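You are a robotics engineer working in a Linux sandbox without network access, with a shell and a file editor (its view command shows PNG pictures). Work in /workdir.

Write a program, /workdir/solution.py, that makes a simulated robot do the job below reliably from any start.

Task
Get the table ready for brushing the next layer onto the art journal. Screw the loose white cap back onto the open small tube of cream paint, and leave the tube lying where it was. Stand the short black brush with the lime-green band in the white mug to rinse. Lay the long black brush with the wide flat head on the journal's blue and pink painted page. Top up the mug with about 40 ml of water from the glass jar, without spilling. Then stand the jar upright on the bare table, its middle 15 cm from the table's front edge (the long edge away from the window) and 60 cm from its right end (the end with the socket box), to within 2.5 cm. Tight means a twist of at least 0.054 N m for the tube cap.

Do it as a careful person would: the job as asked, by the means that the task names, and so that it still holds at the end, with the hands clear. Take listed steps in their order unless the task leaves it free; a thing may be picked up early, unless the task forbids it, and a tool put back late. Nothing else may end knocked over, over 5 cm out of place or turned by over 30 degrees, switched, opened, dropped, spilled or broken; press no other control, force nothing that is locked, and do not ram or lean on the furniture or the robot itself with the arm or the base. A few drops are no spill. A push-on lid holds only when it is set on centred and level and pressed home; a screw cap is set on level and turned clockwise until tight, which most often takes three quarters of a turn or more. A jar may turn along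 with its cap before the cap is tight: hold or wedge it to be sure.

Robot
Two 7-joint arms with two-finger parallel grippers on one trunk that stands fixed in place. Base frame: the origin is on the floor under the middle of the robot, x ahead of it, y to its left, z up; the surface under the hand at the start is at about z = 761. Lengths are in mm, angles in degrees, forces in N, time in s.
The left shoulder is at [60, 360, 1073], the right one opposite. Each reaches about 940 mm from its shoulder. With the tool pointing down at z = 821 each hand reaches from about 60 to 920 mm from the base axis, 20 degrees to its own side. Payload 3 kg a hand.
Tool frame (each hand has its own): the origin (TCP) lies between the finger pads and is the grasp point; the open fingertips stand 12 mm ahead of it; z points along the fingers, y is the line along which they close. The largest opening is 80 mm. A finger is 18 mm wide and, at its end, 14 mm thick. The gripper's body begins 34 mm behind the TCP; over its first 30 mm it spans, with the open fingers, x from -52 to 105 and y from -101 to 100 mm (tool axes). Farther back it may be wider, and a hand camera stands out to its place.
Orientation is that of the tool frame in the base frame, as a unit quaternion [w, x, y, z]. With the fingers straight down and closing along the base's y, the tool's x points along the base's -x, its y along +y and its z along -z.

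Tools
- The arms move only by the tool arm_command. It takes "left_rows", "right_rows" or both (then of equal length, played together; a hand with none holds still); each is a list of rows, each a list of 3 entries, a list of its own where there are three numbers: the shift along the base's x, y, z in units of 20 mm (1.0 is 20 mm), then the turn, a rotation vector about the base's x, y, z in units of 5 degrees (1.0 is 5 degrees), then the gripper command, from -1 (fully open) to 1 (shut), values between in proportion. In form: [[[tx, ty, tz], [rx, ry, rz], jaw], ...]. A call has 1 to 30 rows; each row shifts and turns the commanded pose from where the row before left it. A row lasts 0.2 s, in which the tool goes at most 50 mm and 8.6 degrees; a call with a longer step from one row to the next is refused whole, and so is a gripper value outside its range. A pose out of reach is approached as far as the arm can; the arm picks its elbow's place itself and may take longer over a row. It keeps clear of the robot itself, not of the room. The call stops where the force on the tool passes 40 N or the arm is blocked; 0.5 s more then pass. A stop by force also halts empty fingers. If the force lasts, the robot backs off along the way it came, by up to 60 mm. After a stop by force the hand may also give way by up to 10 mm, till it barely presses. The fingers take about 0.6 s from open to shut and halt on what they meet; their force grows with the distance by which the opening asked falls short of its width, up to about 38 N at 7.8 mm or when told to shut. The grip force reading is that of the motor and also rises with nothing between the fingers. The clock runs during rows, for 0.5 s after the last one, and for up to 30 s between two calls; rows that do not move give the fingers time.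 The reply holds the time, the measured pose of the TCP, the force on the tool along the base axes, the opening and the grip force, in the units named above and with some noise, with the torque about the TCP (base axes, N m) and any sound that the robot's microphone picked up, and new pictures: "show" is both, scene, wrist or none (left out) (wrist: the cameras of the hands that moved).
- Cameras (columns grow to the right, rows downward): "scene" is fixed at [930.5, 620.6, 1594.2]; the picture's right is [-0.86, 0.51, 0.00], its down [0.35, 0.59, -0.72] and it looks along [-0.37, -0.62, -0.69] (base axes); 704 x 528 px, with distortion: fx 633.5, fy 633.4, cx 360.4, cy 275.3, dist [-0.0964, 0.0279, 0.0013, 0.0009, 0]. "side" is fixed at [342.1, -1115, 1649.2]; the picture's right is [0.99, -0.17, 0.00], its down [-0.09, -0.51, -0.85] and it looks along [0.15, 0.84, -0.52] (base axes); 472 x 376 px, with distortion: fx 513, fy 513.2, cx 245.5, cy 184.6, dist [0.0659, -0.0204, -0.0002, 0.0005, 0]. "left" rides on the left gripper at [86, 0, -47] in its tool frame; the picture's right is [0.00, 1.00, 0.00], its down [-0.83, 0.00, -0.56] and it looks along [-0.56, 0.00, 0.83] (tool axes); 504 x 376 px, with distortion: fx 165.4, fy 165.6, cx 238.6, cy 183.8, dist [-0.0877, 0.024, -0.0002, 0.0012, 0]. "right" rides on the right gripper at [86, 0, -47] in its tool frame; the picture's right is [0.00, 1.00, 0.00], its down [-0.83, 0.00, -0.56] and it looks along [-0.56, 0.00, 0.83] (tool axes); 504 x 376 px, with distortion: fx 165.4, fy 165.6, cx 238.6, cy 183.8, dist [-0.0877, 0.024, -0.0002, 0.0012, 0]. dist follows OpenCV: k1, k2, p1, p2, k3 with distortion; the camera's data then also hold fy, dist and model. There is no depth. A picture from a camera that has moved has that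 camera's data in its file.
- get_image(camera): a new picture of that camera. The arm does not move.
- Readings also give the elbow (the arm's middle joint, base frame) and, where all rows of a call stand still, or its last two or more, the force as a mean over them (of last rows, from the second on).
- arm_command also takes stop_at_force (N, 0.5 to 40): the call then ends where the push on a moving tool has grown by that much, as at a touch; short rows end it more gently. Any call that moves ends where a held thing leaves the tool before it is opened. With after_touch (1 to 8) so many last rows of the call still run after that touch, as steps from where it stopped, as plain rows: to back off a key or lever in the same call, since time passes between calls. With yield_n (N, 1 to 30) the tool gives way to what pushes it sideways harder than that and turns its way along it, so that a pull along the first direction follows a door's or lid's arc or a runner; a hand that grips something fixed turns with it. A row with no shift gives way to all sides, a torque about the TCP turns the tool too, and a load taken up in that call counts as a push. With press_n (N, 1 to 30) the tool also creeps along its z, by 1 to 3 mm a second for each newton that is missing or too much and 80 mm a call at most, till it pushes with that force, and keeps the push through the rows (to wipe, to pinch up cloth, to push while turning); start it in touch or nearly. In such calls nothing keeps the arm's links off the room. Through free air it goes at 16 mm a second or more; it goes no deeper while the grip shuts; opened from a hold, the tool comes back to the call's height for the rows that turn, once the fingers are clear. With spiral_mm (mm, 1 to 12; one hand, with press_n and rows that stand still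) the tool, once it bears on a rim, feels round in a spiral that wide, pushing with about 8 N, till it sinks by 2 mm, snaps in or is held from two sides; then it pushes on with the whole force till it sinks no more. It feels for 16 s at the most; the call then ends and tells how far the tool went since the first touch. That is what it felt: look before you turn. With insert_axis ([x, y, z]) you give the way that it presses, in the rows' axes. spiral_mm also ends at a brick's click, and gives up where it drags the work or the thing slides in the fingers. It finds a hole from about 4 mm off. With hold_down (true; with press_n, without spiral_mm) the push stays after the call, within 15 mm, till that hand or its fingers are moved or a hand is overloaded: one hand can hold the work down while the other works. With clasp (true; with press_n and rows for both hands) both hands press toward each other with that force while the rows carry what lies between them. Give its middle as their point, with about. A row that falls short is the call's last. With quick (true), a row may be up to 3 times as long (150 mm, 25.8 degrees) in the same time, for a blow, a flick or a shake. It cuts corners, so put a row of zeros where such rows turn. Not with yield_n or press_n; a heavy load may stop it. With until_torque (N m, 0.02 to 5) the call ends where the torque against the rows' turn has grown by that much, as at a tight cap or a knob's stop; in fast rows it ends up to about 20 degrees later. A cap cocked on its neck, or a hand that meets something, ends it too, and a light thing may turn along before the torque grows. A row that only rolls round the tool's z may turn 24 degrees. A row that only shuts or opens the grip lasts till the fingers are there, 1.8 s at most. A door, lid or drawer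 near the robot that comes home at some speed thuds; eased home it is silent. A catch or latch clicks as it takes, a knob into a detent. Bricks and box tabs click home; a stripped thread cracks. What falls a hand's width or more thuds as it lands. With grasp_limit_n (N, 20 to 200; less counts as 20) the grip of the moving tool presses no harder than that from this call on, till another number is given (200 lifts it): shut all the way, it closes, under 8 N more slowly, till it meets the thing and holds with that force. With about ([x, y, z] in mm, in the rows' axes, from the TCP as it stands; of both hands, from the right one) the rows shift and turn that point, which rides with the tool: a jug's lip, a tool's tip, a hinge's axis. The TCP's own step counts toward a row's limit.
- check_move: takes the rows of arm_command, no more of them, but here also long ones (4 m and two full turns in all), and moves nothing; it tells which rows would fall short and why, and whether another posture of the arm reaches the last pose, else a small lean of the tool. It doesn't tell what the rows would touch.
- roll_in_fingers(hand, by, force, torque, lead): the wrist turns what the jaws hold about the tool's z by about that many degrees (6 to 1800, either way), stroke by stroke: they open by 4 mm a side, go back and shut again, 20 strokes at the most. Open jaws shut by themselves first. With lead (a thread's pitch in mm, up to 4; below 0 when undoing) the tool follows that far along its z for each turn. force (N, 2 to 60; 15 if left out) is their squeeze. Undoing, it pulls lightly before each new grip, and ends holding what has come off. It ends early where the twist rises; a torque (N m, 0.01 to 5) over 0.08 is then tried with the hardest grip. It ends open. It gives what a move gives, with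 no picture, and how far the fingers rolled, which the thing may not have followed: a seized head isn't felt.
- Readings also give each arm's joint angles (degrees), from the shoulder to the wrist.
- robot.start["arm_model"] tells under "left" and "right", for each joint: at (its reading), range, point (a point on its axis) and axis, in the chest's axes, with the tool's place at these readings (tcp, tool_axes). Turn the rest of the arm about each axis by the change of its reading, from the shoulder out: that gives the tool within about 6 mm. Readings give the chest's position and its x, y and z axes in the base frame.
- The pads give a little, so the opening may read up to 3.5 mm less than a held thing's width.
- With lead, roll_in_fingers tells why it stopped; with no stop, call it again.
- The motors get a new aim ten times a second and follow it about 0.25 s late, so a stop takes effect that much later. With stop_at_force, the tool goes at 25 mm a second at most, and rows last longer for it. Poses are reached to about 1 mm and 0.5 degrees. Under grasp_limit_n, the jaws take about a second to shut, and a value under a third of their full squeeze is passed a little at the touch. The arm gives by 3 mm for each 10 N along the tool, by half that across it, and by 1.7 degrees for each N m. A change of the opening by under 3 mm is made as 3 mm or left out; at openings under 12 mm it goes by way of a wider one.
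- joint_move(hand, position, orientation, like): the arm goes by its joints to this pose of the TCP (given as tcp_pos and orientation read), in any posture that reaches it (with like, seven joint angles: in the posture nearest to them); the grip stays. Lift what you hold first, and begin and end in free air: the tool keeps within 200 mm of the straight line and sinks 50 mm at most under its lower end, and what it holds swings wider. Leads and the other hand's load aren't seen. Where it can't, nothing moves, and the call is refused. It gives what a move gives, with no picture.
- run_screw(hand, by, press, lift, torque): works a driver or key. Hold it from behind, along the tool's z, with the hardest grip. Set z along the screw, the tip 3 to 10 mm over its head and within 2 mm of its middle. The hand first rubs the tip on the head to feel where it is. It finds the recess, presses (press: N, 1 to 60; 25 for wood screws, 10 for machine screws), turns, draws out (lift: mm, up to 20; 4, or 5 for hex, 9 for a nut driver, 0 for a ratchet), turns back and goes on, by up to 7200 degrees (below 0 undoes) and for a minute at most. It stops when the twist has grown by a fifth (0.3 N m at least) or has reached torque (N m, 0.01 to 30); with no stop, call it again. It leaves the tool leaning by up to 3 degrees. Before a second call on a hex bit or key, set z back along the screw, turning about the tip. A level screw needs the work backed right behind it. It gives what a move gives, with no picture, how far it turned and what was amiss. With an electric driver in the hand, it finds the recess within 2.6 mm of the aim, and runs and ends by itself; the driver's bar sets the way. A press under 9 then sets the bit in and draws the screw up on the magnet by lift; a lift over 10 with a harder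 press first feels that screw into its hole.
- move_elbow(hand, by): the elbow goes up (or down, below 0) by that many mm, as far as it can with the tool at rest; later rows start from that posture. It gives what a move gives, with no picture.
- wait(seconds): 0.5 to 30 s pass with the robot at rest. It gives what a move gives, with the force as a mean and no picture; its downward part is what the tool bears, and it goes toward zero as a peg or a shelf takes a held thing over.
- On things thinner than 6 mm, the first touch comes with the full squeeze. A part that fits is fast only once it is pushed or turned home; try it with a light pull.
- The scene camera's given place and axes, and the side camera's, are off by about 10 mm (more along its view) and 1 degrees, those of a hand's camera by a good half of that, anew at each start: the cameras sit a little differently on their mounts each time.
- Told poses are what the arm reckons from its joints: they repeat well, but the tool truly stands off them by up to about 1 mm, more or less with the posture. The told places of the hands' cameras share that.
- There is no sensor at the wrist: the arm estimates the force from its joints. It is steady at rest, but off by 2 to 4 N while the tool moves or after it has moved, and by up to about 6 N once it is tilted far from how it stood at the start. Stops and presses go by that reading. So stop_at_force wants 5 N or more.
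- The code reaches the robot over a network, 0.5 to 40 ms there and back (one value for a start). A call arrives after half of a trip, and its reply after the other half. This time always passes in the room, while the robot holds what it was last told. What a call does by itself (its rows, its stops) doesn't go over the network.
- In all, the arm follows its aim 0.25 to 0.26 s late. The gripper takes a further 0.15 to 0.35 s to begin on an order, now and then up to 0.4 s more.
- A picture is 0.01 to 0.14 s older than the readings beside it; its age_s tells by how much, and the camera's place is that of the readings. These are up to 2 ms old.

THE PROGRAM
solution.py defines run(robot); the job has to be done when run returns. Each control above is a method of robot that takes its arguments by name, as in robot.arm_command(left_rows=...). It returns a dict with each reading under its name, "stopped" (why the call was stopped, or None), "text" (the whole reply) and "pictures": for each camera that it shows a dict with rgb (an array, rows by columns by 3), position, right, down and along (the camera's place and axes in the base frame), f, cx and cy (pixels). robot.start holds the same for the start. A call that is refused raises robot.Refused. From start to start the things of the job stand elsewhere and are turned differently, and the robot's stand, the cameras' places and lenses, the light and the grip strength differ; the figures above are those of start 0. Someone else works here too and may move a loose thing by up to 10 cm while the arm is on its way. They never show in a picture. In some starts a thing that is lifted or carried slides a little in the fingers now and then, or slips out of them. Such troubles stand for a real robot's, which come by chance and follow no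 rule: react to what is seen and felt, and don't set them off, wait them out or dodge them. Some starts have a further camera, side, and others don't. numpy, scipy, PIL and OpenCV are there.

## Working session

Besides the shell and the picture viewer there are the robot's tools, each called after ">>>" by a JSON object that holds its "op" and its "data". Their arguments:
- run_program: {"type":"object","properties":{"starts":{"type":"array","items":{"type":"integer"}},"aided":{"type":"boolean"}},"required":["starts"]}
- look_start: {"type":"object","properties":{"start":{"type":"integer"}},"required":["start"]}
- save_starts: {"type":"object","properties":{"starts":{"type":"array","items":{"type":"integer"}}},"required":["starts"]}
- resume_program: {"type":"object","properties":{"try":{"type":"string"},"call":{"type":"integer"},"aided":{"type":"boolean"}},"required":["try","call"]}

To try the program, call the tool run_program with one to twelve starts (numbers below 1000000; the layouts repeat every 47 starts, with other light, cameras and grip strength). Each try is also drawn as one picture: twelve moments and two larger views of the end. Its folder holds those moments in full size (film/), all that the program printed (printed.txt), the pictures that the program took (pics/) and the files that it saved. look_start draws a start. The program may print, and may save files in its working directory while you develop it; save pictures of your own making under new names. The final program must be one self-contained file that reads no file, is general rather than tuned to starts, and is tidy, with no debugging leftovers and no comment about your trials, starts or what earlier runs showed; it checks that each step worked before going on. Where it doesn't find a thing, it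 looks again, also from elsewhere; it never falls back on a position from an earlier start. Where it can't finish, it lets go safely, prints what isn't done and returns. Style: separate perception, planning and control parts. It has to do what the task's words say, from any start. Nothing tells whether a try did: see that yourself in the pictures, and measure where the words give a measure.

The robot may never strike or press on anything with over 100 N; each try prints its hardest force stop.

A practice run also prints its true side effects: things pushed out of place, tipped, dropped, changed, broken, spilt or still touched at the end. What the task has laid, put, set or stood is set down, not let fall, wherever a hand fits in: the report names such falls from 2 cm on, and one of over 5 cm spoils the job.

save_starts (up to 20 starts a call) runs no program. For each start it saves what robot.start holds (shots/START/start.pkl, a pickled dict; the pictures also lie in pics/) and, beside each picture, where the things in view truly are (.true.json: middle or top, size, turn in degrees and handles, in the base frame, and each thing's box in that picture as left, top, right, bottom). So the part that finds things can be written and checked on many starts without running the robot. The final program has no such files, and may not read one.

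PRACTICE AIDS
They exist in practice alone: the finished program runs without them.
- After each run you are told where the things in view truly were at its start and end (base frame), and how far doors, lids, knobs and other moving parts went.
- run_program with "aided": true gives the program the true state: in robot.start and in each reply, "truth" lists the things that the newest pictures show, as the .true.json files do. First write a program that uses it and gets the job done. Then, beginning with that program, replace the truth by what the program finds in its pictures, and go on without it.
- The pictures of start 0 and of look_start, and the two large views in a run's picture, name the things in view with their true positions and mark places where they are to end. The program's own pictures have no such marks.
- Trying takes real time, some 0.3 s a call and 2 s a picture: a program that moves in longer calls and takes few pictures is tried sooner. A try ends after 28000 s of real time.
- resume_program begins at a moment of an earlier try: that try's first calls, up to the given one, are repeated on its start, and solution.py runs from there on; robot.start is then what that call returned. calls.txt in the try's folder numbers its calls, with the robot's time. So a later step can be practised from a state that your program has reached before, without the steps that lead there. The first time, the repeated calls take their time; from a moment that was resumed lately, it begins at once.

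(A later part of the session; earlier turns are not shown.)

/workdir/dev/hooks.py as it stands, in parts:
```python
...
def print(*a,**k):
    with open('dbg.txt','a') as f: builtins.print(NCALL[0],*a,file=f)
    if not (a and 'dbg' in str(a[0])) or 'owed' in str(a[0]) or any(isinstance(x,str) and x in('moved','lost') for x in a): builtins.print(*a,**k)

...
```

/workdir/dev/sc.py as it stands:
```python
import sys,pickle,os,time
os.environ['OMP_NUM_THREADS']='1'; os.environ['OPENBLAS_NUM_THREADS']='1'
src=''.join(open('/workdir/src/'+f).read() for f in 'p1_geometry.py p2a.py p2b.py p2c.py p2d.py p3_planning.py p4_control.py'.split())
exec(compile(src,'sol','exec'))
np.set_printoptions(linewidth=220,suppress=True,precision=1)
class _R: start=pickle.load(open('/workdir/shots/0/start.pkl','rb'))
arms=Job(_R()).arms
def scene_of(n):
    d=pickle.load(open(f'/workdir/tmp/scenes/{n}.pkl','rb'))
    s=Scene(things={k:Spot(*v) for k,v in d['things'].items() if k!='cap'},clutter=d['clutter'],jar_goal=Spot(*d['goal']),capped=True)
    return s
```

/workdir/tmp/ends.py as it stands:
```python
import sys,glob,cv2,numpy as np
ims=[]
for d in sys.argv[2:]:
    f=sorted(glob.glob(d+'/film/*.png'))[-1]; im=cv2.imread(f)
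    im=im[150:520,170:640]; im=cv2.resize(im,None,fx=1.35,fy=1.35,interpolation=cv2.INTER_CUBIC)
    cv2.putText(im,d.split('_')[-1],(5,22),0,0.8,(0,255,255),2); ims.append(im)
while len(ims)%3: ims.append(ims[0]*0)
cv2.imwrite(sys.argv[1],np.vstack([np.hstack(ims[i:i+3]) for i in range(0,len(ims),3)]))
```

>>> {"op": "run_program", "data": {"starts": [175,176,177,178,179,180,181,182,183,184]}}

```text
start 175: the program ran to its end; ended at 497 s after 283 calls; force stops 0; side effects: none; picture: runs/074_start175/film.png
truly, at the start (base frame, mm): small cream paint tube middle [480.0, 80.0, 772.0], turned -90.0 degrees; lime-banded brush middle [688.0, -71.0, 766.0], turned 1.0 degrees; rinsing mug middle [936.0, -119.0, 810.0], turned -104.0 degrees; wide flat brush middle [796.0, -277.0, 767.0], turned -2.0 degrees; art journal middle [717.0, 22.0, 766.0], turned -89.0 degrees; water jar middle [966.0, -247.0, 825.0], turned 62.0 degrees; table front top [395.0, 0.0, 760.0], turned -90.0 degrees; cream paint dab middle [639.0, -162.0, 765.0], slid to -0.0 (shut 0.0, open 1.0); tube cap middle [450.0, -60.0, 769.0], turned -90.0 degrees; peach paint dab middle [665.0, -168.0, 765.0], slid to -0.0 (shut 0.0, open 1.0); pink paint dab middle [686.0, -171.0, 765.0], slid to -0.0 (shut 0.0, open 1.0); pink grid ruler middle [574.0, 129.0, 762.0], turned -91.0 degrees; ribbon offcut middle [623.0, 271.0, 762.0], its own corners [[605.0, 288.0, 762.0], [628.0, 250.0, 762.0], [641.0, 255.0, 762.0], [618.0, 293.0, 762.0]], 100% lying open; red paint dab middle [713.0, -171.0, 765.0], slid to -0.0 (shut 0.0, open 1.0); clip lever middle [720.0, 101.0, 777.0], turned to -1.5 degrees (shut -31.0, open 30.0); paint palette middle [709.0, -156.0, 762.0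], turned -92.0 degrees
truly, at the end (base frame, mm): small cream paint tube middle [480.0, 78.0, 772.0], turned -91.0 degrees; lime-banded brush middle [921.0, -94.0, 843.0], turned -93.0 degrees; rinsing mug middle [936.0, -119.0, 810.0], turned -104.0 degrees; wide flat brush middle [710.0, 16.0, 777.0], turned 30.0 degrees; art journal middle [718.0, 22.0, 766.0], turned -89.0 degrees; water jar middle [420.0, -241.0, 824.0], turned 140.0 degrees; table front top [395.0, 0.0, 760.0], turned -90.0 degrees; white canvas board middle [612.0, 530.0, 761.0], turned -87.0 degrees
truly, parts that move: cream paint dab slides from 0 (shut) to 1 (open) mm: -0 at the start, -0 to -0 on the way, -0 at the end; peach paint dab slides from 0 (shut) to 1 (open) mm: -0 at the start, -0 to -0 on the way, -0 at the end; pink paint dab slides from 0 (shut) to 1 (open) mm: -0 at the start, -0 to -0 on the way, -0 at the end; red paint dab slides from 0 (shut) to 1 (open) mm: -0 at the start, -0 to -0 on the way, -0 at the end; clip lever turns from -31 (shut) to 30 (open) degrees: -1.5 at the start, -31 to -1.4 on the way, -1.5 at the end; painted page turns from 0 (shut) to 180 (open) degrees: -0 at the start, -0 to -0 on the way, -0 at the end; heat tool switch slides from 0 (shut) to 12 (open) mm: 0 at the start, 0 to 0 on the way, 0 at the end; wide flat brush bristles turns from -45 (shut) to 45 (open) degrees: 0.1 at the start, -3.1 to 0.1 on the way, 0.1 at the end
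all done

start 176: the program ran to its end; ended at 778 s after 441 calls; force stops 0; side effects: none; picture: runs/074_start176/film.png
truly, at the start (base frame, mm): small cream paint tube middle [430.0, 80.0, 772.0], turned -90.0 degrees; lime-banded brush middle [534.0, -91.0, 766.0], turned 4.0 degrees; rinsing mug middle [931.0, -61.0, 810.0], turned 7.0 degrees; wide flat brush middle [652.0, -309.0, 767.0], turned -3.0 degrees; art journal middle [667.0, 22.0, 766.0], turned -89.0 degrees; water jar middle [859.0, -312.0, 825.0], turned 22.0 degrees; table front top [345.0, 0.0, 760.0], turned -90.0 degrees; large pink paint tube middle [682.0, 187.0, 774.0], turned -82.0 degrees; clip lever middle [670.0, 101.0, 777.0], turned to -1.5 degrees (shut -31.0, open 30.0); tube cap middle [743.0, 158.0, 779.0], turned 100.0 degrees; large peach paint tube middle [686.0, 240.0, 774.0], turned -90.0 degrees; bulldog clip middle [669.0, 110.0, 769.0], turned -89.0 degrees; nozzle cap middle [774.0, 200.0, 783.0], turned -82.0 degrees; nozzle cap middle [780.0, 240.0, 783.0], turned -90.0 degrees; small red paint tube middle [808.0, 170.0, 770.0], turned 100.0 degrees; painted page middle [667.0, 22.0, 771.0], turned to -0.0 degrees (shut 0.0, open 180.0)
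truly, at the end (base frame, mm): small cream paint tube middle [429.0, 80.0, 772.0], turned -90.0 degrees; lime-banded brush middle [933.0, -54.0, 848.0], turned -86.0 degrees; rinsing mug middle [931.0, -61.0, 810.0], turned 7.0 degrees; wide flat brush middle [658.0, 17.0, 777.0], turned 29.0 degrees; art journal middle [668.0, 21.0, 766.0], turned -89.0 degrees; water jar middle [371.0, -247.0, 824.0], turned 105.0 degrees; table front top [345.0, 0.0, 760.0], turned -90.0 degrees; white canvas board middle [562.0, 530.0, 761.0], turned -87.0 degrees; large white paint tube middle [578.0, 666.0, 773.0], turned -91.0 degrees
truly, parts that move: clip lever turns from -31 (shut) to 30 (open) degrees: -1.5 at the start, -31 to -1.5 on the way, -31 at the end; painted page turns from 0 (shut) to 180 (open) degrees: -0 at the start, -0 to -0 on the way, -0 at the end; lime-banded brush bristles turns from -45 (shut) to 45 (open) degrees: 0.1 at the start, -3.2 to 0.1 on the way, -0 at the end; wooden bristle brush bristles turns from -45 (shut) to 45 (open) degrees: 0 at the start, 0 to 0 on the way, 0 at the end; cream paint dab slides from 0 (shut) to 1 (open) mm: -0 at the start, -0 to -0 on the way, -0 at the end; peach paint dab slides from 0 (shut) to 1 (open) mm: -0 at the start, -0 to -0 on the way, -0 at the end; pink paint dab slides from 0 (shut) to 1 (open) mm: -0 at the start, -0 to -0 on the way, -0 at the end; red paint dab slides from 0 (shut) to 1 (open) mm: -0 at the start, -0 to -0 on the way, -0 at the end
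trouble: the tube slipped out of the fingers
trouble: the jar slid in the fingers
trouble: the jar had to be stood down on the way
all done

start 177: the program ran to its end; ended at 666 s after 375 calls; force stops 0; side effects: none; picture: runs/074_start177/film.png
truly, at the start (base frame, mm): small cream paint tube middle [430.0, 130.0, 772.0], turned -90.0 degrees; lime-banded brush middle [883.0, 6.0, 766.0], turned 160.0 degrees; rinsing mug middle [911.0, -185.0, 810.0], turned -145.0 degrees; wide flat brush middle [597.0, -191.0, 767.0], turned 0.0 degrees; art journal middle [667.0, 72.0, 766.0], turned -89.0 degrees; water jar middle [631.0, -270.0, 825.0], turned -57.0 degrees; table front top [345.0, 50.0, 760.0], turned -90.0 degrees; clip lever middle [670.0, 151.0, 777.0], turned to -1.5 degrees (shut -31.0, open 30.0); bulldog clip middle [669.0, 160.0, 769.0], turned -89.0 degrees; large pink paint tube middle [682.0, 237.0, 774.0], turned -82.0 degrees; tube cap middle [743.0, 208.0, 779.0], turned 100.0 degrees; large peach paint tube middle [686.0, 290.0, 774.0], turned -90.0 degrees; painted page middle [667.0, 73.0, 771.0], turned to -0.0 degrees (shut 0.0, open 180.0); nozzle cap middle [774.0, 251.0, 783.0], turned -82.0 degrees; pink grid ruler middle [524.0, 179.0, 762.0], turned -91.0 degrees; nozzle cap middle [780.0, 290.0, 783.0], turned -90.0 degrees
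truly, at the end (base frame, mm): small cream paint tube middle [431.0, 129.0, 772.0], turned -91.0 degrees; lime-banded brush middle [912.0, -151.0, 843.0], turned -122.0 degrees; rinsing mug middle [911.0, -185.0, 810.0], turned -145.0 degrees; wide flat brush middle [677.0, 70.0, 777.0], turned -156.0 degrees; art journal middle [666.0, 74.0, 766.0], turned -88.0 degrees; water jar middle [375.0, -201.0, 824.0], turned -109.0 degrees; table front top [345.0, 50.0, 760.0], turned -90.0 degrees; white canvas board middle [562.0, 580.0, 761.0], turned -87.0 degrees
truly, parts that move: clip lever turns from -31 (shut) to 30 (open) degrees: -1.5 at the start, -31 to -1.2 on the way, -31 at the end; painted page turns from 0 (shut) to 180 (open) degrees: -0 at the start, -0 to -0 on the way, -0 at the end; lime-banded brush bristles turns from -45 (shut) to 45 (open) degrees: 0.1 at the start, -0.4 to 0.1 on the way, -0.4 at the end; cream paint dab slides from 0 (shut) to 1 (open) mm: -0 at the start, -0 to -0 on the way, -0 at the end; peach paint dab slides from 0 (shut) to 1 (open) mm: -0 at the start, -0 to -0 on the way, -0 at the end; pink paint dab slides from 0 (shut) to 1 (open) mm: -0 at the start, -0 to -0 on the way, -0 at the end; red paint dab slides from 0 (shut) to 1 (open) mm: -0 at the start, -0 to -0 on the way, -0 at the end; wide flat brush bristles turns from -45 (shut) to 45 (open) degrees: 0.1 at the start, -1.7 to 0.1 on the way, 0.1 at the end
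all done

start 178: the program ran to its end; ended at 498 s after 280 calls; force stops 0; side effects: none; picture: runs/074_start178/film.png
truly, at the start (base frame, mm): small cream paint tube middle [430.0, 180.0, 772.0], turned -90.0 degrees; lime-banded brush middle [638.0, 29.0, 766.0], turned 1.0 degrees; rinsing mug middle [859.0, 18.0, 810.0], turned 89.0 degrees; wide flat brush middle [629.0, -155.0, 767.0], turned -3.0 degrees; art journal middle [667.0, 122.0, 766.0], turned -89.0 degrees; water jar middle [918.0, -212.0, 825.0], turned -74.0 degrees; table front top [345.0, 100.0, 760.0], turned -90.0 degrees; pink grid ruler middle [524.0, 229.0, 762.0], turned -91.0 degrees; ribbon offcut middle [573.0, 371.0, 762.0], its own corners [[555.0, 388.0, 762.0], [578.0, 350.0, 762.0], [591.0, 355.0, 762.0], [568.0, 393.0, 762.0]], 100% lying open; clip lever middle [670.0, 201.0, 777.0], turned to -1.5 degrees (shut -31.0, open 30.0); bulldog clip middle [669.0, 210.0, 769.0], turned -89.0 degrees; large pink paint tube middle [682.0, 287.0, 774.0], turned -82.0 degrees; large peach paint tube middle [686.0, 340.0, 774.0], turned -90.0 degrees; painted page middle [667.0, 123.0, 771.0], turned to -0.0 degrees (shut 0.0, open 180.0); tube cap middle [400.0, 40.0, 769.0], turned -90.0 degrees; tube cap middle [743.0, 258.0, 779.0], turned 100.0 degrees
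truly, at the end (base frame, mm): small cream paint tube middle [430.0, 178.0, 772.0], turned -90.0 degrees; lime-banded brush middle [889.0, 36.0, 843.0], turned -122.0 degrees; rinsing mug middle [859.0, 18.0, 810.0], turned 89.0 degrees; wide flat brush middle [659.0, 118.0, 777.0], turned 29.0 degrees; art journal middle [667.0, 122.0, 766.0], turned -89.0 degrees; water jar middle [374.0, -150.0, 824.0], turned -109.0 degrees; table front top [345.0, 100.0, 760.0], turned -90.0 degrees; white canvas board middle [562.0, 630.0, 761.0], turned -87.0 degrees; ribbon offcut middle [573.0, 371.0, 762.0], its own corners [[555.0, 388.0, 762.0], [578.0, 350.0, 762.0], [591.0, 355.0, 762.0], [568.0, 393.0, 762.0]], 100% lying open
truly, parts that move: clip lever turns from -31 (shut) to 30 (open) degrees: -1.5 at the start, -31 to -1.2 on the way, -31 at the end; painted page turns from 0 (shut) to 180 (open) degrees: -0 at the start, -0 to -0 on the way, -0 at the end; cream paint dab slides from 0 (shut) to 1 (open) mm: -0 at the start, -0 to -0 on the way, -0 at the end; lime-banded brush bristles turns from -45 (shut) to 45 (open) degrees: 0.1 at the start, -2.6 to 0.1 on the way, -0.4 at the end; peach paint dab slides from 0 (shut) to 1 (open) mm: -0 at the start, -0 to -0 on the way, -0 at the end; pink paint dab slides from 0 (shut) to 1 (open) mm: -0 at the start, -0 to -0 on the way, -0 at the end; red paint dab slides from 0 (shut) to 1 (open) mm: -0 at the start, -0 to -0 on the way, -0 at the end; wide flat brush bristles turns from -45 (shut) to 45 (open) degrees: 0.1 at the start, -3.1 to 0.1 on the way, 0.1 at the end
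all done

start 179: the program ran to its end; ended at 927 s after 498 calls; force stops 0; side effects: none; picture: runs/074_start179/film.png
truly, at the start (base frame, mm): small cream paint tube middle [480.0, 130.0, 772.0], turned -90.0 degrees; lime-banded brush middle [688.0, -21.0, 766.0], turned 1.0 degrees; rinsing mug middle [883.0, -45.0, 810.0], turned -100.0 degrees; wide flat brush middle [647.0, -191.0, 767.0], turned 0.0 degrees; art journal middle [717.0, 72.0, 766.0], turned -89.0 degrees; water jar middle [928.0, -213.0, 825.0], turned -74.0 degrees; table front top [395.0, 50.0, 760.0], turned -90.0 degrees; pink grid ruler middle [574.0, 179.0, 762.0], turned -91.0 degrees; ribbon offcut middle [623.0, 321.0, 762.0], its own corners [[605.0, 338.0, 762.0], [629.0, 299.0, 762.0], [641.0, 304.0, 762.0], [618.0, 343.0, 762.0]], 100% lying open; heat tool switch middle [786.0, -421.0, 816.0], slid to 0.0 (shut 0.0, open 12.0); clip lever middle [720.0, 151.0, 777.0], turned to -1.5 degrees (shut -31.0, open 30.0); bulldog clip middle [719.0, 160.0, 769.0], turned -89.0 degrees; large pink paint tube middle [732.0, 237.0, 774.0], turned -82.0 degrees; large peach paint tube middle [736.0, 290.0, 774.0], turned -90.0 degrees; heat tool middle [792.0, -421.0, 786.0], turned 2.0 degrees; painted page middle [717.0, 72.0, 771.0], turned to -0.0 degrees (shut 0.0, open 180.0)
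truly, at the end (base frame, mm): small cream paint tube middle [476.0, 130.0, 772.0], turned -91.0 degrees; lime-banded brush middle [869.0, -20.0, 843.0], turned -94.0 degrees; rinsing mug middle [883.0, -45.0, 810.0], turned -100.0 degrees; wide flat brush middle [723.0, 79.0, 777.0], turned -151.0 degrees; art journal middle [719.0, 69.0, 766.0], turned -89.0 degrees; water jar middle [420.0, -200.0, 824.0], turned 1.0 degrees; table front top [395.0, 50.0, 760.0], turned -90.0 degrees; white canvas board middle [612.0, 580.0, 761.0], turned -87.0 degrees
truly, parts that move: heat tool switch slides from 0 (shut) to 12 (open) mm: 0 at the start, 0 to 0 on the way, 0 at the end; clip lever turns from -31 (shut) to 30 (open) degrees: -1.5 at the start, -31 to -1.2 on the way, -31 at the end; painted page turns from 0 (shut) to 180 (open) degrees: -0 at the start, -0 to -0 on the way, -0 at the end; cream paint dab slides from 0 (shut) to 1 (open) mm: -0 at the start, -0 to -0 on the way, -0 at the end; lime-banded brush bristles turns from -45 (shut) to 45 (open) degrees: 0.1 at the start, -0.5 to 0.1 on the way, -0.5 at the end; peach paint dab slides from 0 (shut) to 1 (open) mm: -0 at the start, -0 to -0 on the way, -0 at the end; pink paint dab slides from 0 (shut) to 1 (open) mm: -0 at the start, -0 to -0 on the way, -0 at the end; red paint dab slides from 0 (shut) to 1 (open) mm: -0 at the start, -0 to -0 on the way, -0 at the end
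trouble: the tube slipped out of the fingers
trouble: the long brush is not where it was put
trouble: the long brush slipped out of the fingers
all done

start 180: the program ran to its end; ended at 681 s after 391 calls; force stops 0; side effects: none; picture: runs/074_start180/film.png
truly, at the start (base frame, mm): small cream paint tube middle [430.0, 180.0, 772.0], turned -90.0 degrees; lime-banded brush middle [638.0, 29.0, 766.0], turned 1.0 degrees; rinsing mug middle [909.0, 142.0, 810.0], turned 2.0 degrees; wide flat brush middle [624.0, -201.0, 767.0], turned 2.0 degrees; art journal middle [667.0, 122.0, 766.0], turned -89.0 degrees; water jar middle [932.0, -201.0, 825.0], turned -130.0 degrees; table front top [345.0, 100.0, 760.0], turned -90.0 degrees; cream paint dab middle [589.0, -62.0, 765.0], slid to -0.0 (shut 0.0, open 1.0); peach paint dab middle [615.0, -68.0, 765.0], slid to -0.0 (shut 0.0, open 1.0); pink grid ruler middle [524.0, 229.0, 762.0], turned -91.0 degrees; heat tool switch middle [736.0, -371.0, 816.0], slid to 0.0 (shut 0.0, open 12.0); pink paint dab middle [636.0, -71.0, 765.0], slid to -0.0 (shut 0.0, open 1.0); red paint dab middle [663.0, -71.0, 765.0], slid to -0.0 (shut 0.0, open 1.0); ribbon offcut middle [573.0, 371.0, 762.0], its own corners [[555.0, 388.0, 762.0], [579.0, 349.0, 762.0], [591.0, 355.0, 762.0], [568.0, 393.0, 762.0]], 100% lying open; paint palette middle [659.0, -56.0, 762.0], turned -92.0 degrees; wide flat brush bristles middle [739.0, -197.0, 766.0], turned to 0.1 degrees (shut -45.0, open 45.0)
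truly, at the end (base frame, mm): small cream paint tube middle [422.0, 178.0, 772.0], turned -90.0 degrees; lime-banded brush middle [933.0, 134.0, 847.0], turned -153.0 degrees; rinsing mug middle [909.0, 142.0, 810.0], turned 2.0 degrees; wide flat brush middle [676.0, 120.0, 777.0], turned -158.0 degrees; art journal middle [666.0, 124.0, 766.0], turned -89.0 degrees; water jar middle [372.0, -149.0, 824.0], turned -4.0 degrees; table front top [345.0, 100.0, 760.0], turned -90.0 degrees; white canvas board middle [562.0, 630.0, 761.0], turned -87.0 degrees; ribbon offcut middle [573.0, 371.0, 762.0], its own corners [[555.0, 388.0, 762.0], [579.0, 349.0, 762.0], [591.0, 355.0, 762.0], [568.0, 393.0, 762.0]], 100% lying open
truly, parts that move: cream paint dab slides from 0 (shut) to 1 (open) mm: -0 at the start, -0 to -0 on the way, -0 at the end; peach paint dab slides from 0 (shut) to 1 (open) mm: -0 at the start, -0 to -0 on the way, -0 at the end; heat tool switch slides from 0 (shut) to 12 (open) mm: 0 at the start, 0 to 0 on the way, 0 at the end; pink paint dab slides from 0 (shut) to 1 (open) mm: -0 at the start, -0 to -0 on the way, -0 at the end; red paint dab slides from 0 (shut) to 1 (open) mm: -0 at the start, -0 to -0 on the way, -0 at the end; wide flat brush bristles turns from -45 (shut) to 45 (open) degrees: 0.1 at the start, -1.1 to 0.1 on the way, 0.1 at the end; clip lever turns from -31 (shut) to 30 (open) degrees: -1.5 at the start, -31 to -1.2 on the way, -31 at the end; painted page turns from 0 (shut) to 180 (open) degrees: -0 at the start, -0 to -0 on the way, -0 at the end
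trouble: the jar is no longer where it was
all done

start 181: the program ran to its end; ended at 890 s after 501 calls; force stops 0; side effects: none; picture: runs/074_start181/film.png
truly, at the start (base frame, mm): small cream paint tube middle [430.0, 80.0, 772.0], turned -90.0 degrees; lime-banded brush middle [638.0, -71.0, 766.0], turned 1.0 degrees; rinsing mug middle [833.0, -95.0, 810.0], turned -100.0 degrees; wide flat brush middle [558.0, -315.0, 767.0], turned 31.0 degrees; art journal middle [667.0, 22.0, 766.0], turned -89.0 degrees; water jar middle [738.0, -277.0, 825.0], turned -12.0 degrees; table front top [345.0, 0.0, 760.0], turned -90.0 degrees; pink grid ruler middle [524.0, 129.0, 762.0], turned -91.0 degrees; clip lever middle [670.0, 101.0, 777.0], turned to -1.5 degrees (shut -31.0, open 30.0); bulldog clip middle [669.0, 110.0, 769.0], turned -89.0 degrees; large pink paint tube middle [682.0, 187.0, 774.0], turned -82.0 degrees; painted page middle [667.0, 23.0, 771.0], turned to -0.0 degrees (shut 0.0, open 180.0); ribbon offcut middle [573.0, 271.0, 762.0], its own corners [[555.0, 288.0, 762.0], [578.0, 250.0, 762.0], [591.0, 255.0, 762.0], [568.0, 293.0, 762.0]], 100% lying open; tube cap middle [743.0, 158.0, 779.0], turned 100.0 degrees; large peach paint tube middle [686.0, 240.0, 774.0], turned -90.0 degrees; nozzle cap middle [774.0, 201.0, 783.0], turned -82.0 degrees
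truly, at the end (base frame, mm): small cream paint tube middle [429.0, 79.0, 772.0], turned 89.0 degrees; lime-banded brush middle [835.0, -81.0, 843.0], turned -150.0 degrees; rinsing mug middle [833.0, -95.0, 810.0], turned -100.0 degrees; wide flat brush middle [678.0, 24.0, 777.0], turned -154.0 degrees; art journal middle [667.0, 22.0, 766.0], turned -89.0 degrees; water jar middle [372.0, -249.0, 824.0], turned -74.0 degrees; table front top [345.0, 0.0, 760.0], turned -90.0 degrees; white canvas board middle [562.0, 530.0, 761.0], turned -87.0 degrees; large white paint tube middle [578.0, 666.0, 773.0], turned -91.0 degrees
truly, parts that move: clip lever turns from -31 (shut) to 30 (open) degrees: -1.5 at the start, -31 to -1.5 on the way, -1.5 at the end; painted page turns from 0 (shut) to 180 (open) degrees: -0 at the start, -0 to -0 on the way, -0 at the end; wooden bristle brush bristles turns from -45 (shut) to 45 (open) degrees: 0 at the start, 0 to 0 on the way, 0 at the end; cream paint dab slides from 0 (shut) to 1 (open) mm: -0 at the start, -0 to -0 on the way, -0 at the end; peach paint dab slides from 0 (shut) to 1 (open) mm: -0 at the start, -0 to -0 on the way, -0 at the end; pink paint dab slides from 0 (shut) to 1 (open) mm: -0 at the start, -0 to -0 on the way, -0 at the end; wide flat brush bristles turns from -45 (shut) to 45 (open) degrees: 0.1 at the start, -0.7 to 0.1 on the way, 0.1 at the end; red paint dab slides from 0 (shut) to 1 (open) mm: -0 at the start, -0 to -0 on the way, -0 at the end
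trouble: the cap slipped out of the fingers
trouble: the tube slipped out of the fingers
trouble: the long brush slipped out of the fingers
all done

start 182: the program ran to its end; ended at 906 s after 490 calls; force stops 0; side effects: none; picture: runs/074_start182/film.png
truly, at the start (base frame, mm): small cream paint tube middle [430.0, 180.0, 772.0], turned -90.0 degrees; lime-banded brush middle [613.0, 15.0, 766.0], turned 1.0 degrees; rinsing mug middle [910.0, 132.0, 810.0], turned 179.0 degrees; wide flat brush middle [557.0, -201.0, 767.0], turned -32.0 degrees; art journal middle [667.0, 122.0, 766.0], turned -89.0 degrees; water jar middle [724.0, -225.0, 825.0], turned 86.0 degrees; table front top [345.0, 100.0, 760.0], turned -90.0 degrees; clip lever middle [670.0, 201.0, 777.0], turned to -1.5 degrees (shut -31.0, open 30.0); bulldog clip middle [669.0, 210.0, 769.0], turned -89.0 degrees; large pink paint tube middle [682.0, 287.0, 774.0], turned -82.0 degrees; pink grid ruler middle [524.0, 229.0, 762.0], turned -91.0 degrees; tube cap middle [743.0, 258.0, 779.0], turned 100.0 degrees; painted page middle [667.0, 122.0, 771.0], turned to -0.0 degrees (shut 0.0, open 180.0); large peach paint tube middle [686.0, 340.0, 774.0], turned -90.0 degrees; ribbon offcut middle [573.0, 371.0, 762.0], its own corners [[555.0, 388.0, 762.0], [579.0, 349.0, 762.0], [591.0, 355.0, 762.0], [568.0, 393.0, 762.0]], 100% lying open; nozzle cap middle [774.0, 300.0, 783.0], turned -82.0 degrees
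truly, at the end (base frame, mm): small cream paint tube middle [430.0, 177.0, 772.0], turned -89.0 degrees; lime-banded brush middle [931.0, 158.0, 843.0], turned -153.0 degrees; rinsing mug middle [910.0, 132.0, 810.0], turned 179.0 degrees; wide flat brush middle [658.0, 123.0, 777.0], turned 25.0 degrees; art journal middle [667.0, 122.0, 766.0], turned -89.0 degrees; water jar middle [369.0, -147.0, 824.0], turned 73.0 degrees; table front top [345.0, 100.0, 760.0], turned -90.0 degrees; white canvas board middle [562.0, 630.0, 761.0], turned -87.0 degrees; ribbon offcut middle [573.0, 371.0, 762.0], its own corners [[555.0, 388.0, 762.0], [579.0, 349.0, 762.0], [591.0, 355.0, 762.0], [568.0, 393.0, 762.0]], 100% lying open
truly, parts that move: clip lever turns from -31 (shut) to 30 (open) degrees: -1.5 at the start, -31 to -1.5 on the way, -31 at the end; painted page turns from 0 (shut) to 180 (open) degrees: -0 at the start, -0 to -0 on the way, -0 at the end; lime-banded brush bristles turns from -45 (shut) to 45 (open) degrees: 0.1 at the start, -0.9 to 0.1 on the way, -0.4 at the end; cream paint dab slides from 0 (shut) to 1 (open) mm: -0 at the start, -0 to -0 on the way, -0 at the end; peach paint dab slides from 0 (shut) to 1 (open) mm: -0 at the start, -0 to -0 on the way, -0 at the end; wide flat brush bristles turns from -45 (shut) to 45 (open) degrees: 0.1 at the start, -3.1 to 0.1 on the way, 0.1 at the end; pink paint dab slides from 0 (shut) to 1 (open) mm: -0 at the start, -0 to -0 on the way, -0 at the end; red paint dab slides from 0 (shut) to 1 (open) mm: -0 at the start, -0 to -0 on the way, -0 at the end
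trouble: the fingers did not get hold of the short brush
trouble: stopped in row 2 (left hand): the held thing left the tool; the commanded pose is now the measured one
trouble: the long brush slipped out of the fingers
all done

start 183: the program ran to its end; ended at 881 s after 541 calls; force stops 0; side effects: none; picture: runs/074_start183/film.png
truly, at the start (base frame, mm): small cream paint tube middle [480.0, 230.0, 772.0], turned -90.0 degrees; lime-banded brush middle [688.0, 79.0, 766.0], turned 1.0 degrees; rinsing mug middle [939.0, 87.0, 810.0], turned -104.0 degrees; wide flat brush middle [647.0, -91.0, 767.0], turned 0.0 degrees; art journal middle [717.0, 172.0, 766.0], turned -89.0 degrees; water jar middle [925.0, -122.0, 825.0], turned -131.0 degrees; table front top [395.0, 150.0, 760.0], turned -90.0 degrees; heat tool switch middle [786.0, -321.0, 816.0], slid to 0.0 (shut 0.0, open 12.0); wide flat brush bristles middle [762.0, -92.0, 766.0], turned to 0.1 degrees (shut -45.0, open 45.0); peach paint dab middle [665.0, -18.0, 765.0], slid to -0.0 (shut 0.0, open 1.0); pink paint dab middle [686.0, -21.0, 765.0], slid to -0.0 (shut 0.0, open 1.0); cream paint dab middle [639.0, -12.0, 765.0], slid to -0.0 (shut 0.0, open 1.0); red paint dab middle [713.0, -21.0, 765.0], slid to -0.0 (shut 0.0, open 1.0); paint palette middle [709.0, -6.0, 762.0], turned -92.0 degrees; heat tool middle [792.0, -320.0, 786.0], turned 2.0 degrees; pink grid ruler middle [574.0, 279.0, 762.0], turned -91.0 degrees
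truly, at the end (base frame, mm): small cream paint tube middle [481.0, 229.0, 772.0], turned -90.0 degrees; lime-banded brush middle [937.0, 107.0, 843.0], turned -125.0 degrees; rinsing mug middle [939.0, 87.0, 810.0], turned -104.0 degrees; wide flat brush middle [731.0, 174.0, 777.0], turned -155.0 degrees; art journal middle [718.0, 171.0, 766.0], turned -88.0 degrees; water jar middle [422.0, -98.0, 824.0], turned -25.0 degrees; table front top [395.0, 150.0, 760.0], turned -90.0 degrees
truly, parts that move: heat tool switch slides from 0 (shut) to 12 (open) mm: 0 at the start, 0 to 0 on the way, 0 at the end; wide flat brush bristles turns from -45 (shut) to 45 (open) degrees: 0.1 at the start, -1.1 to 0.1 on the way, 0.1 at the end; peach paint dab slides from 0 (shut) to 1 (open) mm: -0 at the start, -0 to -0 on the way, -0 at the end; pink paint dab slides from 0 (shut) to 1 (open) mm: -0 at the start, -0 to -0 on the way, -0 at the end; cream paint dab slides from 0 (shut) to 1 (open) mm: -0 at the start, -0 to -0 on the way, -0 at the end; red paint dab slides from 0 (shut) to 1 (open) mm: -0 at the start, -0 to -0 on the way, -0 at the end; clip lever turns from -31 (shut) to 30 (open) degrees: -1.5 at the start, -31 to -1.4 on the way, -31 at the end; painted page turns from 0 (shut) to 180 (open) degrees: -0 at the start, -0 to -0 on the way, -0 at the end
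trouble: the jar is no longer where it was
trouble: the jar is no longer where it was
trouble: the jar is no longer where it was
all done

start 184: the program ran to its end; ended at 518 s after 282 calls; force stops 0; side effects: none; picture: runs/074_start184/film.png
truly, at the start (base frame, mm): small cream paint tube middle [430.0, 180.0, 772.0], turned -90.0 degrees; lime-banded brush middle [638.0, 29.0, 766.0], turned 1.0 degrees; rinsing mug middle [782.0, -157.0, 810.0], turned -85.0 degrees; wide flat brush middle [556.0, -155.0, 767.0], turned 2.0 degrees; art journal middle [667.0, 122.0, 766.0], turned -89.0 degrees; water jar middle [939.0, -219.0, 825.0], turned 111.0 degrees; table front top [345.0, 100.0, 760.0], turned -90.0 degrees; clip lever middle [670.0, 201.0, 777.0], turned to -1.5 degrees (shut -31.0, open 30.0); pink grid ruler middle [524.0, 229.0, 762.0], turned -91.0 degrees; painted page middle [667.0, 122.0, 771.0], turned to -0.0 degrees (shut 0.0, open 180.0); bulldog clip middle [669.0, 210.0, 769.0], turned -89.0 degrees; large pink paint tube middle [682.0, 287.0, 774.0], turned -82.0 degrees; tube cap middle [743.0, 258.0, 779.0], turned 100.0 degrees; tube cap middle [400.0, 40.0, 769.0], turned -90.0 degrees; large peach paint tube middle [686.0, 340.0, 774.0], turned -90.0 degrees; ribbon offcut middle [573.0, 371.0, 762.0], its own corners [[555.0, 388.0, 762.0], [579.0, 349.0, 762.0], [591.0, 355.0, 762.0], [568.0, 393.0, 762.0]], 100% lying open
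truly, at the end (base frame, mm): small cream paint tube middle [430.0, 178.0, 772.0], turned -90.0 degrees; lime-banded brush middle [765.0, -136.0, 843.0], turned -92.0 degrees; rinsing mug middle [782.0, -157.0, 810.0], turned -85.0 degrees; wide flat brush middle [661.0, 116.0, 777.0], turned 30.0 degrees; art journal middle [668.0, 122.0, 766.0], turned -89.0 degrees; water jar middle [372.0, -150.0, 824.0], turned -178.0 degrees; table front top [345.0, 100.0, 760.0], turned -90.0 degrees; white canvas board middle [562.0, 630.0, 761.0], turned -87.0 degrees; ribbon offcut middle [573.0, 371.0, 762.0], its own corners [[555.0, 388.0, 762.0], [579.0, 349.0, 762.0], [591.0, 355.0, 762.0], [568.0, 393.0, 762.0]], 100% lying open
truly, parts that move: clip lever turns from -31 (shut) to 30 (open) degrees: -1.5 at the start, -31 to -1.5 on the way, -31 at the end; painted page turns from 0 (shut) to 180 (open) degrees: -0 at the start, -0 to -0 on the way, -0 at the end; cream paint dab slides from 0 (shut) to 1 (open) mm: -0 at the start, -0 to -0 on the way, -0 at the end; lime-banded brush bristles turns from -45 (shut) to 45 (open) degrees: 0.1 at the start, -0.5 to 0.1 on the way, -0.4 at the end; peach paint dab slides from 0 (shut) to 1 (open) mm: -0 at the start, -0 to -0 on the way, -0 at the end; pink paint dab slides from 0 (shut) to 1 (open) mm: -0 at the start, -0 to -0 on the way, -0 at the end; wide flat brush bristles turns from -45 (shut) to 45 (open) degrees: 0.1 at the start, -1.9 to 0.1 on the way, 0.1 at the end; red paint dab slides from 0 (shut) to 1 (open) mm: -0 at the start, -0 to -0 on the way, -0 at the end
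all done
```

```bash
cd /workdir; cmp solution.py tmp/solution_074.py && echo same; python tmp/ends.py tmp/ends.png runs/074_start*; timeout 500 python tmp/pour_from_pics.py runs/074_start* 2>&1 | tail -14; python - <<'EOF'
import numpy as np
# jar end position and table-front centre from the run report
d={175:((420,-241),(395,0)),176:((371,-247),(345,0)),177:((375,-201),(345,50)),178:((374,-150),(345,100)),179:((420,-200),(395,50)),180:((372,-149),(345,100)),181:((372,-249),(345,0)),182:((369,-147),(345,100)),183:((422,-98),(395,150)),184:((372,-150),(345,100))}
for k,(j,t) in d.items(): print(k,np.subtract(j,t))
EOF
grep -o '"name": "table front"[^}]*' shots/0/pics/*scene*.true.json | head -2
```

```text
same
074_start175 [230.8, 191.8] poured 39.0
074_start176 [190.1, 189.2, 151.4] poured 38.7
074_start177 [181.6, 153.6, 142.1] poured 39.5
074_start178 [215.9, 174.4] poured 41.5
074_start179 [213.8, 169.7] poured 44.1
074_start180 [188.4, 188.4, 137.4] poured 51.0
074_start181 [221.4, 176.9] poured 44.5
074_start182 [222.3, 178.2] poured 44.1
074_start183 [219.3, 218.9, 219.3, 218.5, 173.9] poured 45.4
074_start184 [176.9, 132.8] poured 44.1
175 [  25 -241]
176 [  26 -247]
177 [  30 -251]
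178 [  29 -250]
179 [  25 -250]
180 [  27 -249]
181 [  27 -249]
182 [  24 -247]
183 [  27 -248]
184 [  27 -250]
"name": "table front", "top": [345.0, 100.0, 760.0], "size": [1400.0, 230.0], "yaw": -90.0
```

View /workdir/tmp/ends.png

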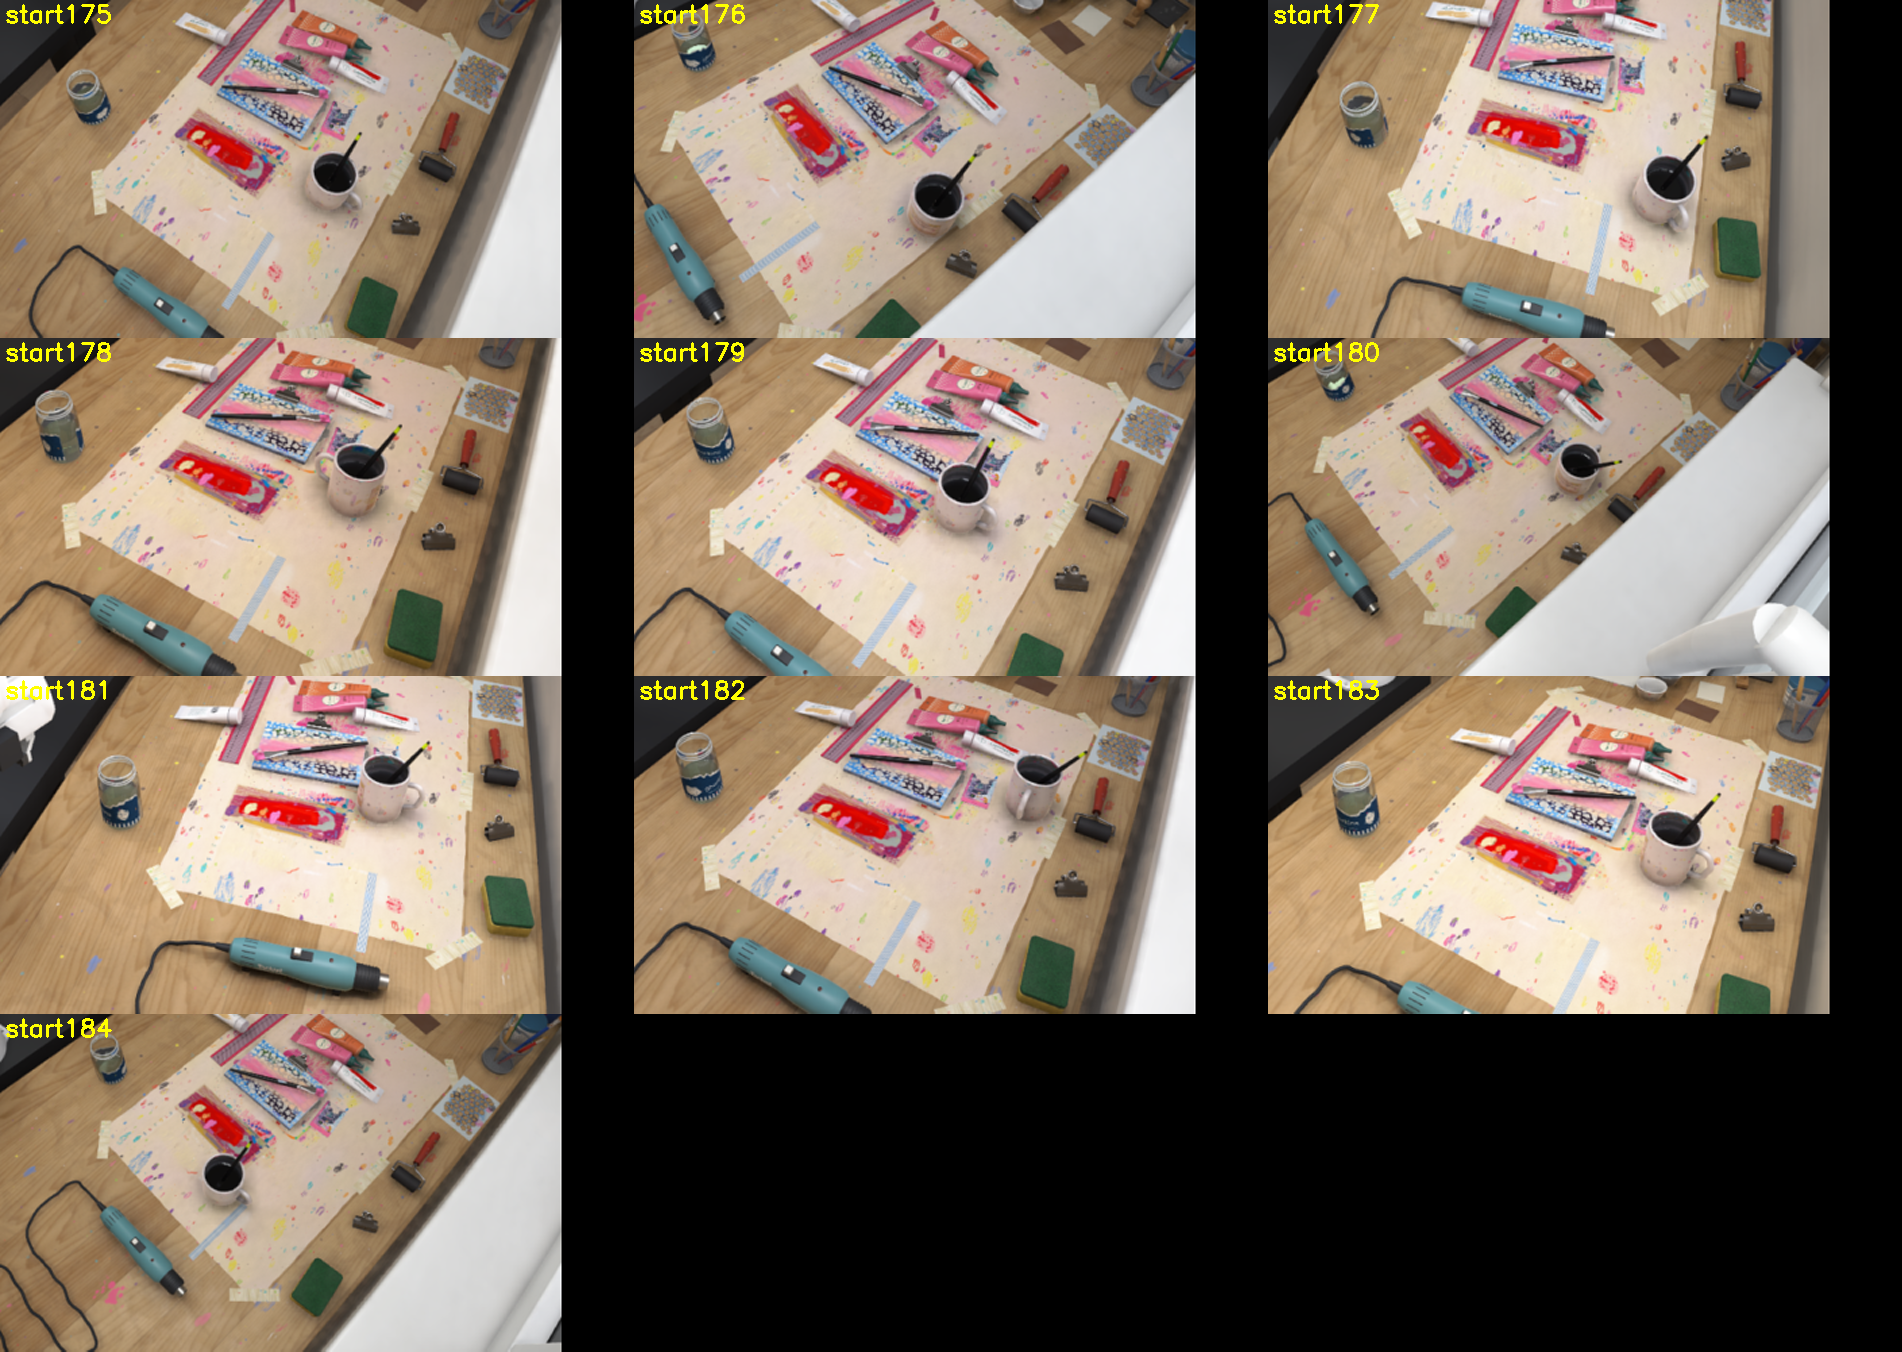

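```bash
cd /workdir; python -c "
import cv2
im=cv2.imread('runs/074_start178/film.png'); print(im.shape); h=im.shape[0]; cv2.imwrite('tmp/f.png',im[int(h*0.55):])"; grep -n "def find_jar_goal" -A8 solution.py; grep -o '"name": "clip lever"[^}]*\|"name": "bulldog clip"[^}]*' shots/0/pics/*.true.json | head -3; grep -n -i "clip lever\|lever\|bulldog" solution.py; ls runs/*/log.pkl | tail -30
```

```text
(1000, 1280, 3)
671:def find_jar_goal(views, page):
672-    front = table_edge(views, page.point(TABLE - 1) * [1, 0, 1] - X_AXIS * 150, 180 + np.arange(-8, 8.1, 0.5), 600, 450)
673-    if front is None:
674-        return None
675-    end = table_edge(views, front.point(TABLE - 1, -JAR_FROM_FRONT) + heading(front.yaw + 90) * 350, np.array([front.yaw + 90]), 220, 700)
676-    return end and Spot(*end.point(0.0, -JAR_FROM_RIGHT)[:2])
677-
678-
679-def handle_direction(views, mug):
shots/0/pics/000_left.true.json:"name": "clip lever", "centre": [670.0, 201.0, 777.0], "moves": "turns", "axis": [-1.0, -0.02, 0.0], "pivot": [670.0, 206.0, 770.0], "now": -1.5, "shut_open": [-31.0, 30.0], "box": [209, 132, 224, 150]
shots/0/pics/000_right.true.json:"name": "clip lever", "centre": [670.0, 201.0, 777.0], "moves": "turns", "axis": [-1.0, -0.02, 0.0], "pivot": [670.0, 206.0, 770.0], "now": -1.5, "shut_open": [-31.0, 30.0], "box": [388, 115, 413, 136]
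shots/0/pics/000_scene.true.json:"name": "clip lever", "centre": [670.0, 201.0, 777.0], "moves": "turns", "axis": [-1.0, -0.02, 0.0], "pivot": [670.0, 206.0, 770.0], "now": -1.5, "shut_open": [-31.0, 30.0], "box": [344, 422, 379, 447]
997:        lever = 200.0
1001:            error = np.hstack([shift, lever * np.radians(spin)])
1004:            rates = np.concatenate([np.cross(spins, tool[:, None, :3, 3] - joints), lever * spins], 2)
runs/057_start132/log.pkl
runs/057_start133/log.pkl
runs/057_start134/log.pkl
runs/057_start135/log.pkl
runs/057_start136/log.pkl
runs/057_start137/log.pkl
runs/057_start138/log.pkl
runs/057_start139/log.pkl
runs/058_start102/log.pkl
runs/058_start104/log.pkl
runs/058_start128/log.pkl
runs/058_start138/log.pkl
runs/058_start37/log.pkl
runs/058_start40/log.pkl
runs/058_start56/log.pkl
runs/058_start75/log.pkl
runs/064_start46/log.pkl
runs/065_start46/log.pkl
runs/066_start154/log.pkl
runs/066_start157/log.pkl
runs/066_start159/log.pkl
runs/066_start163/log.pkl
runs/067_start155/log.pkl
runs/067_start160/log.pkl
runs/067_start161/log.pkl
runs/067_start164/log.pkl
runs/070_start172/log.pkl
runs/071_start172/log.pkl
runs/072_start172/log.pkl
runs/073_start172/log.pkl
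```

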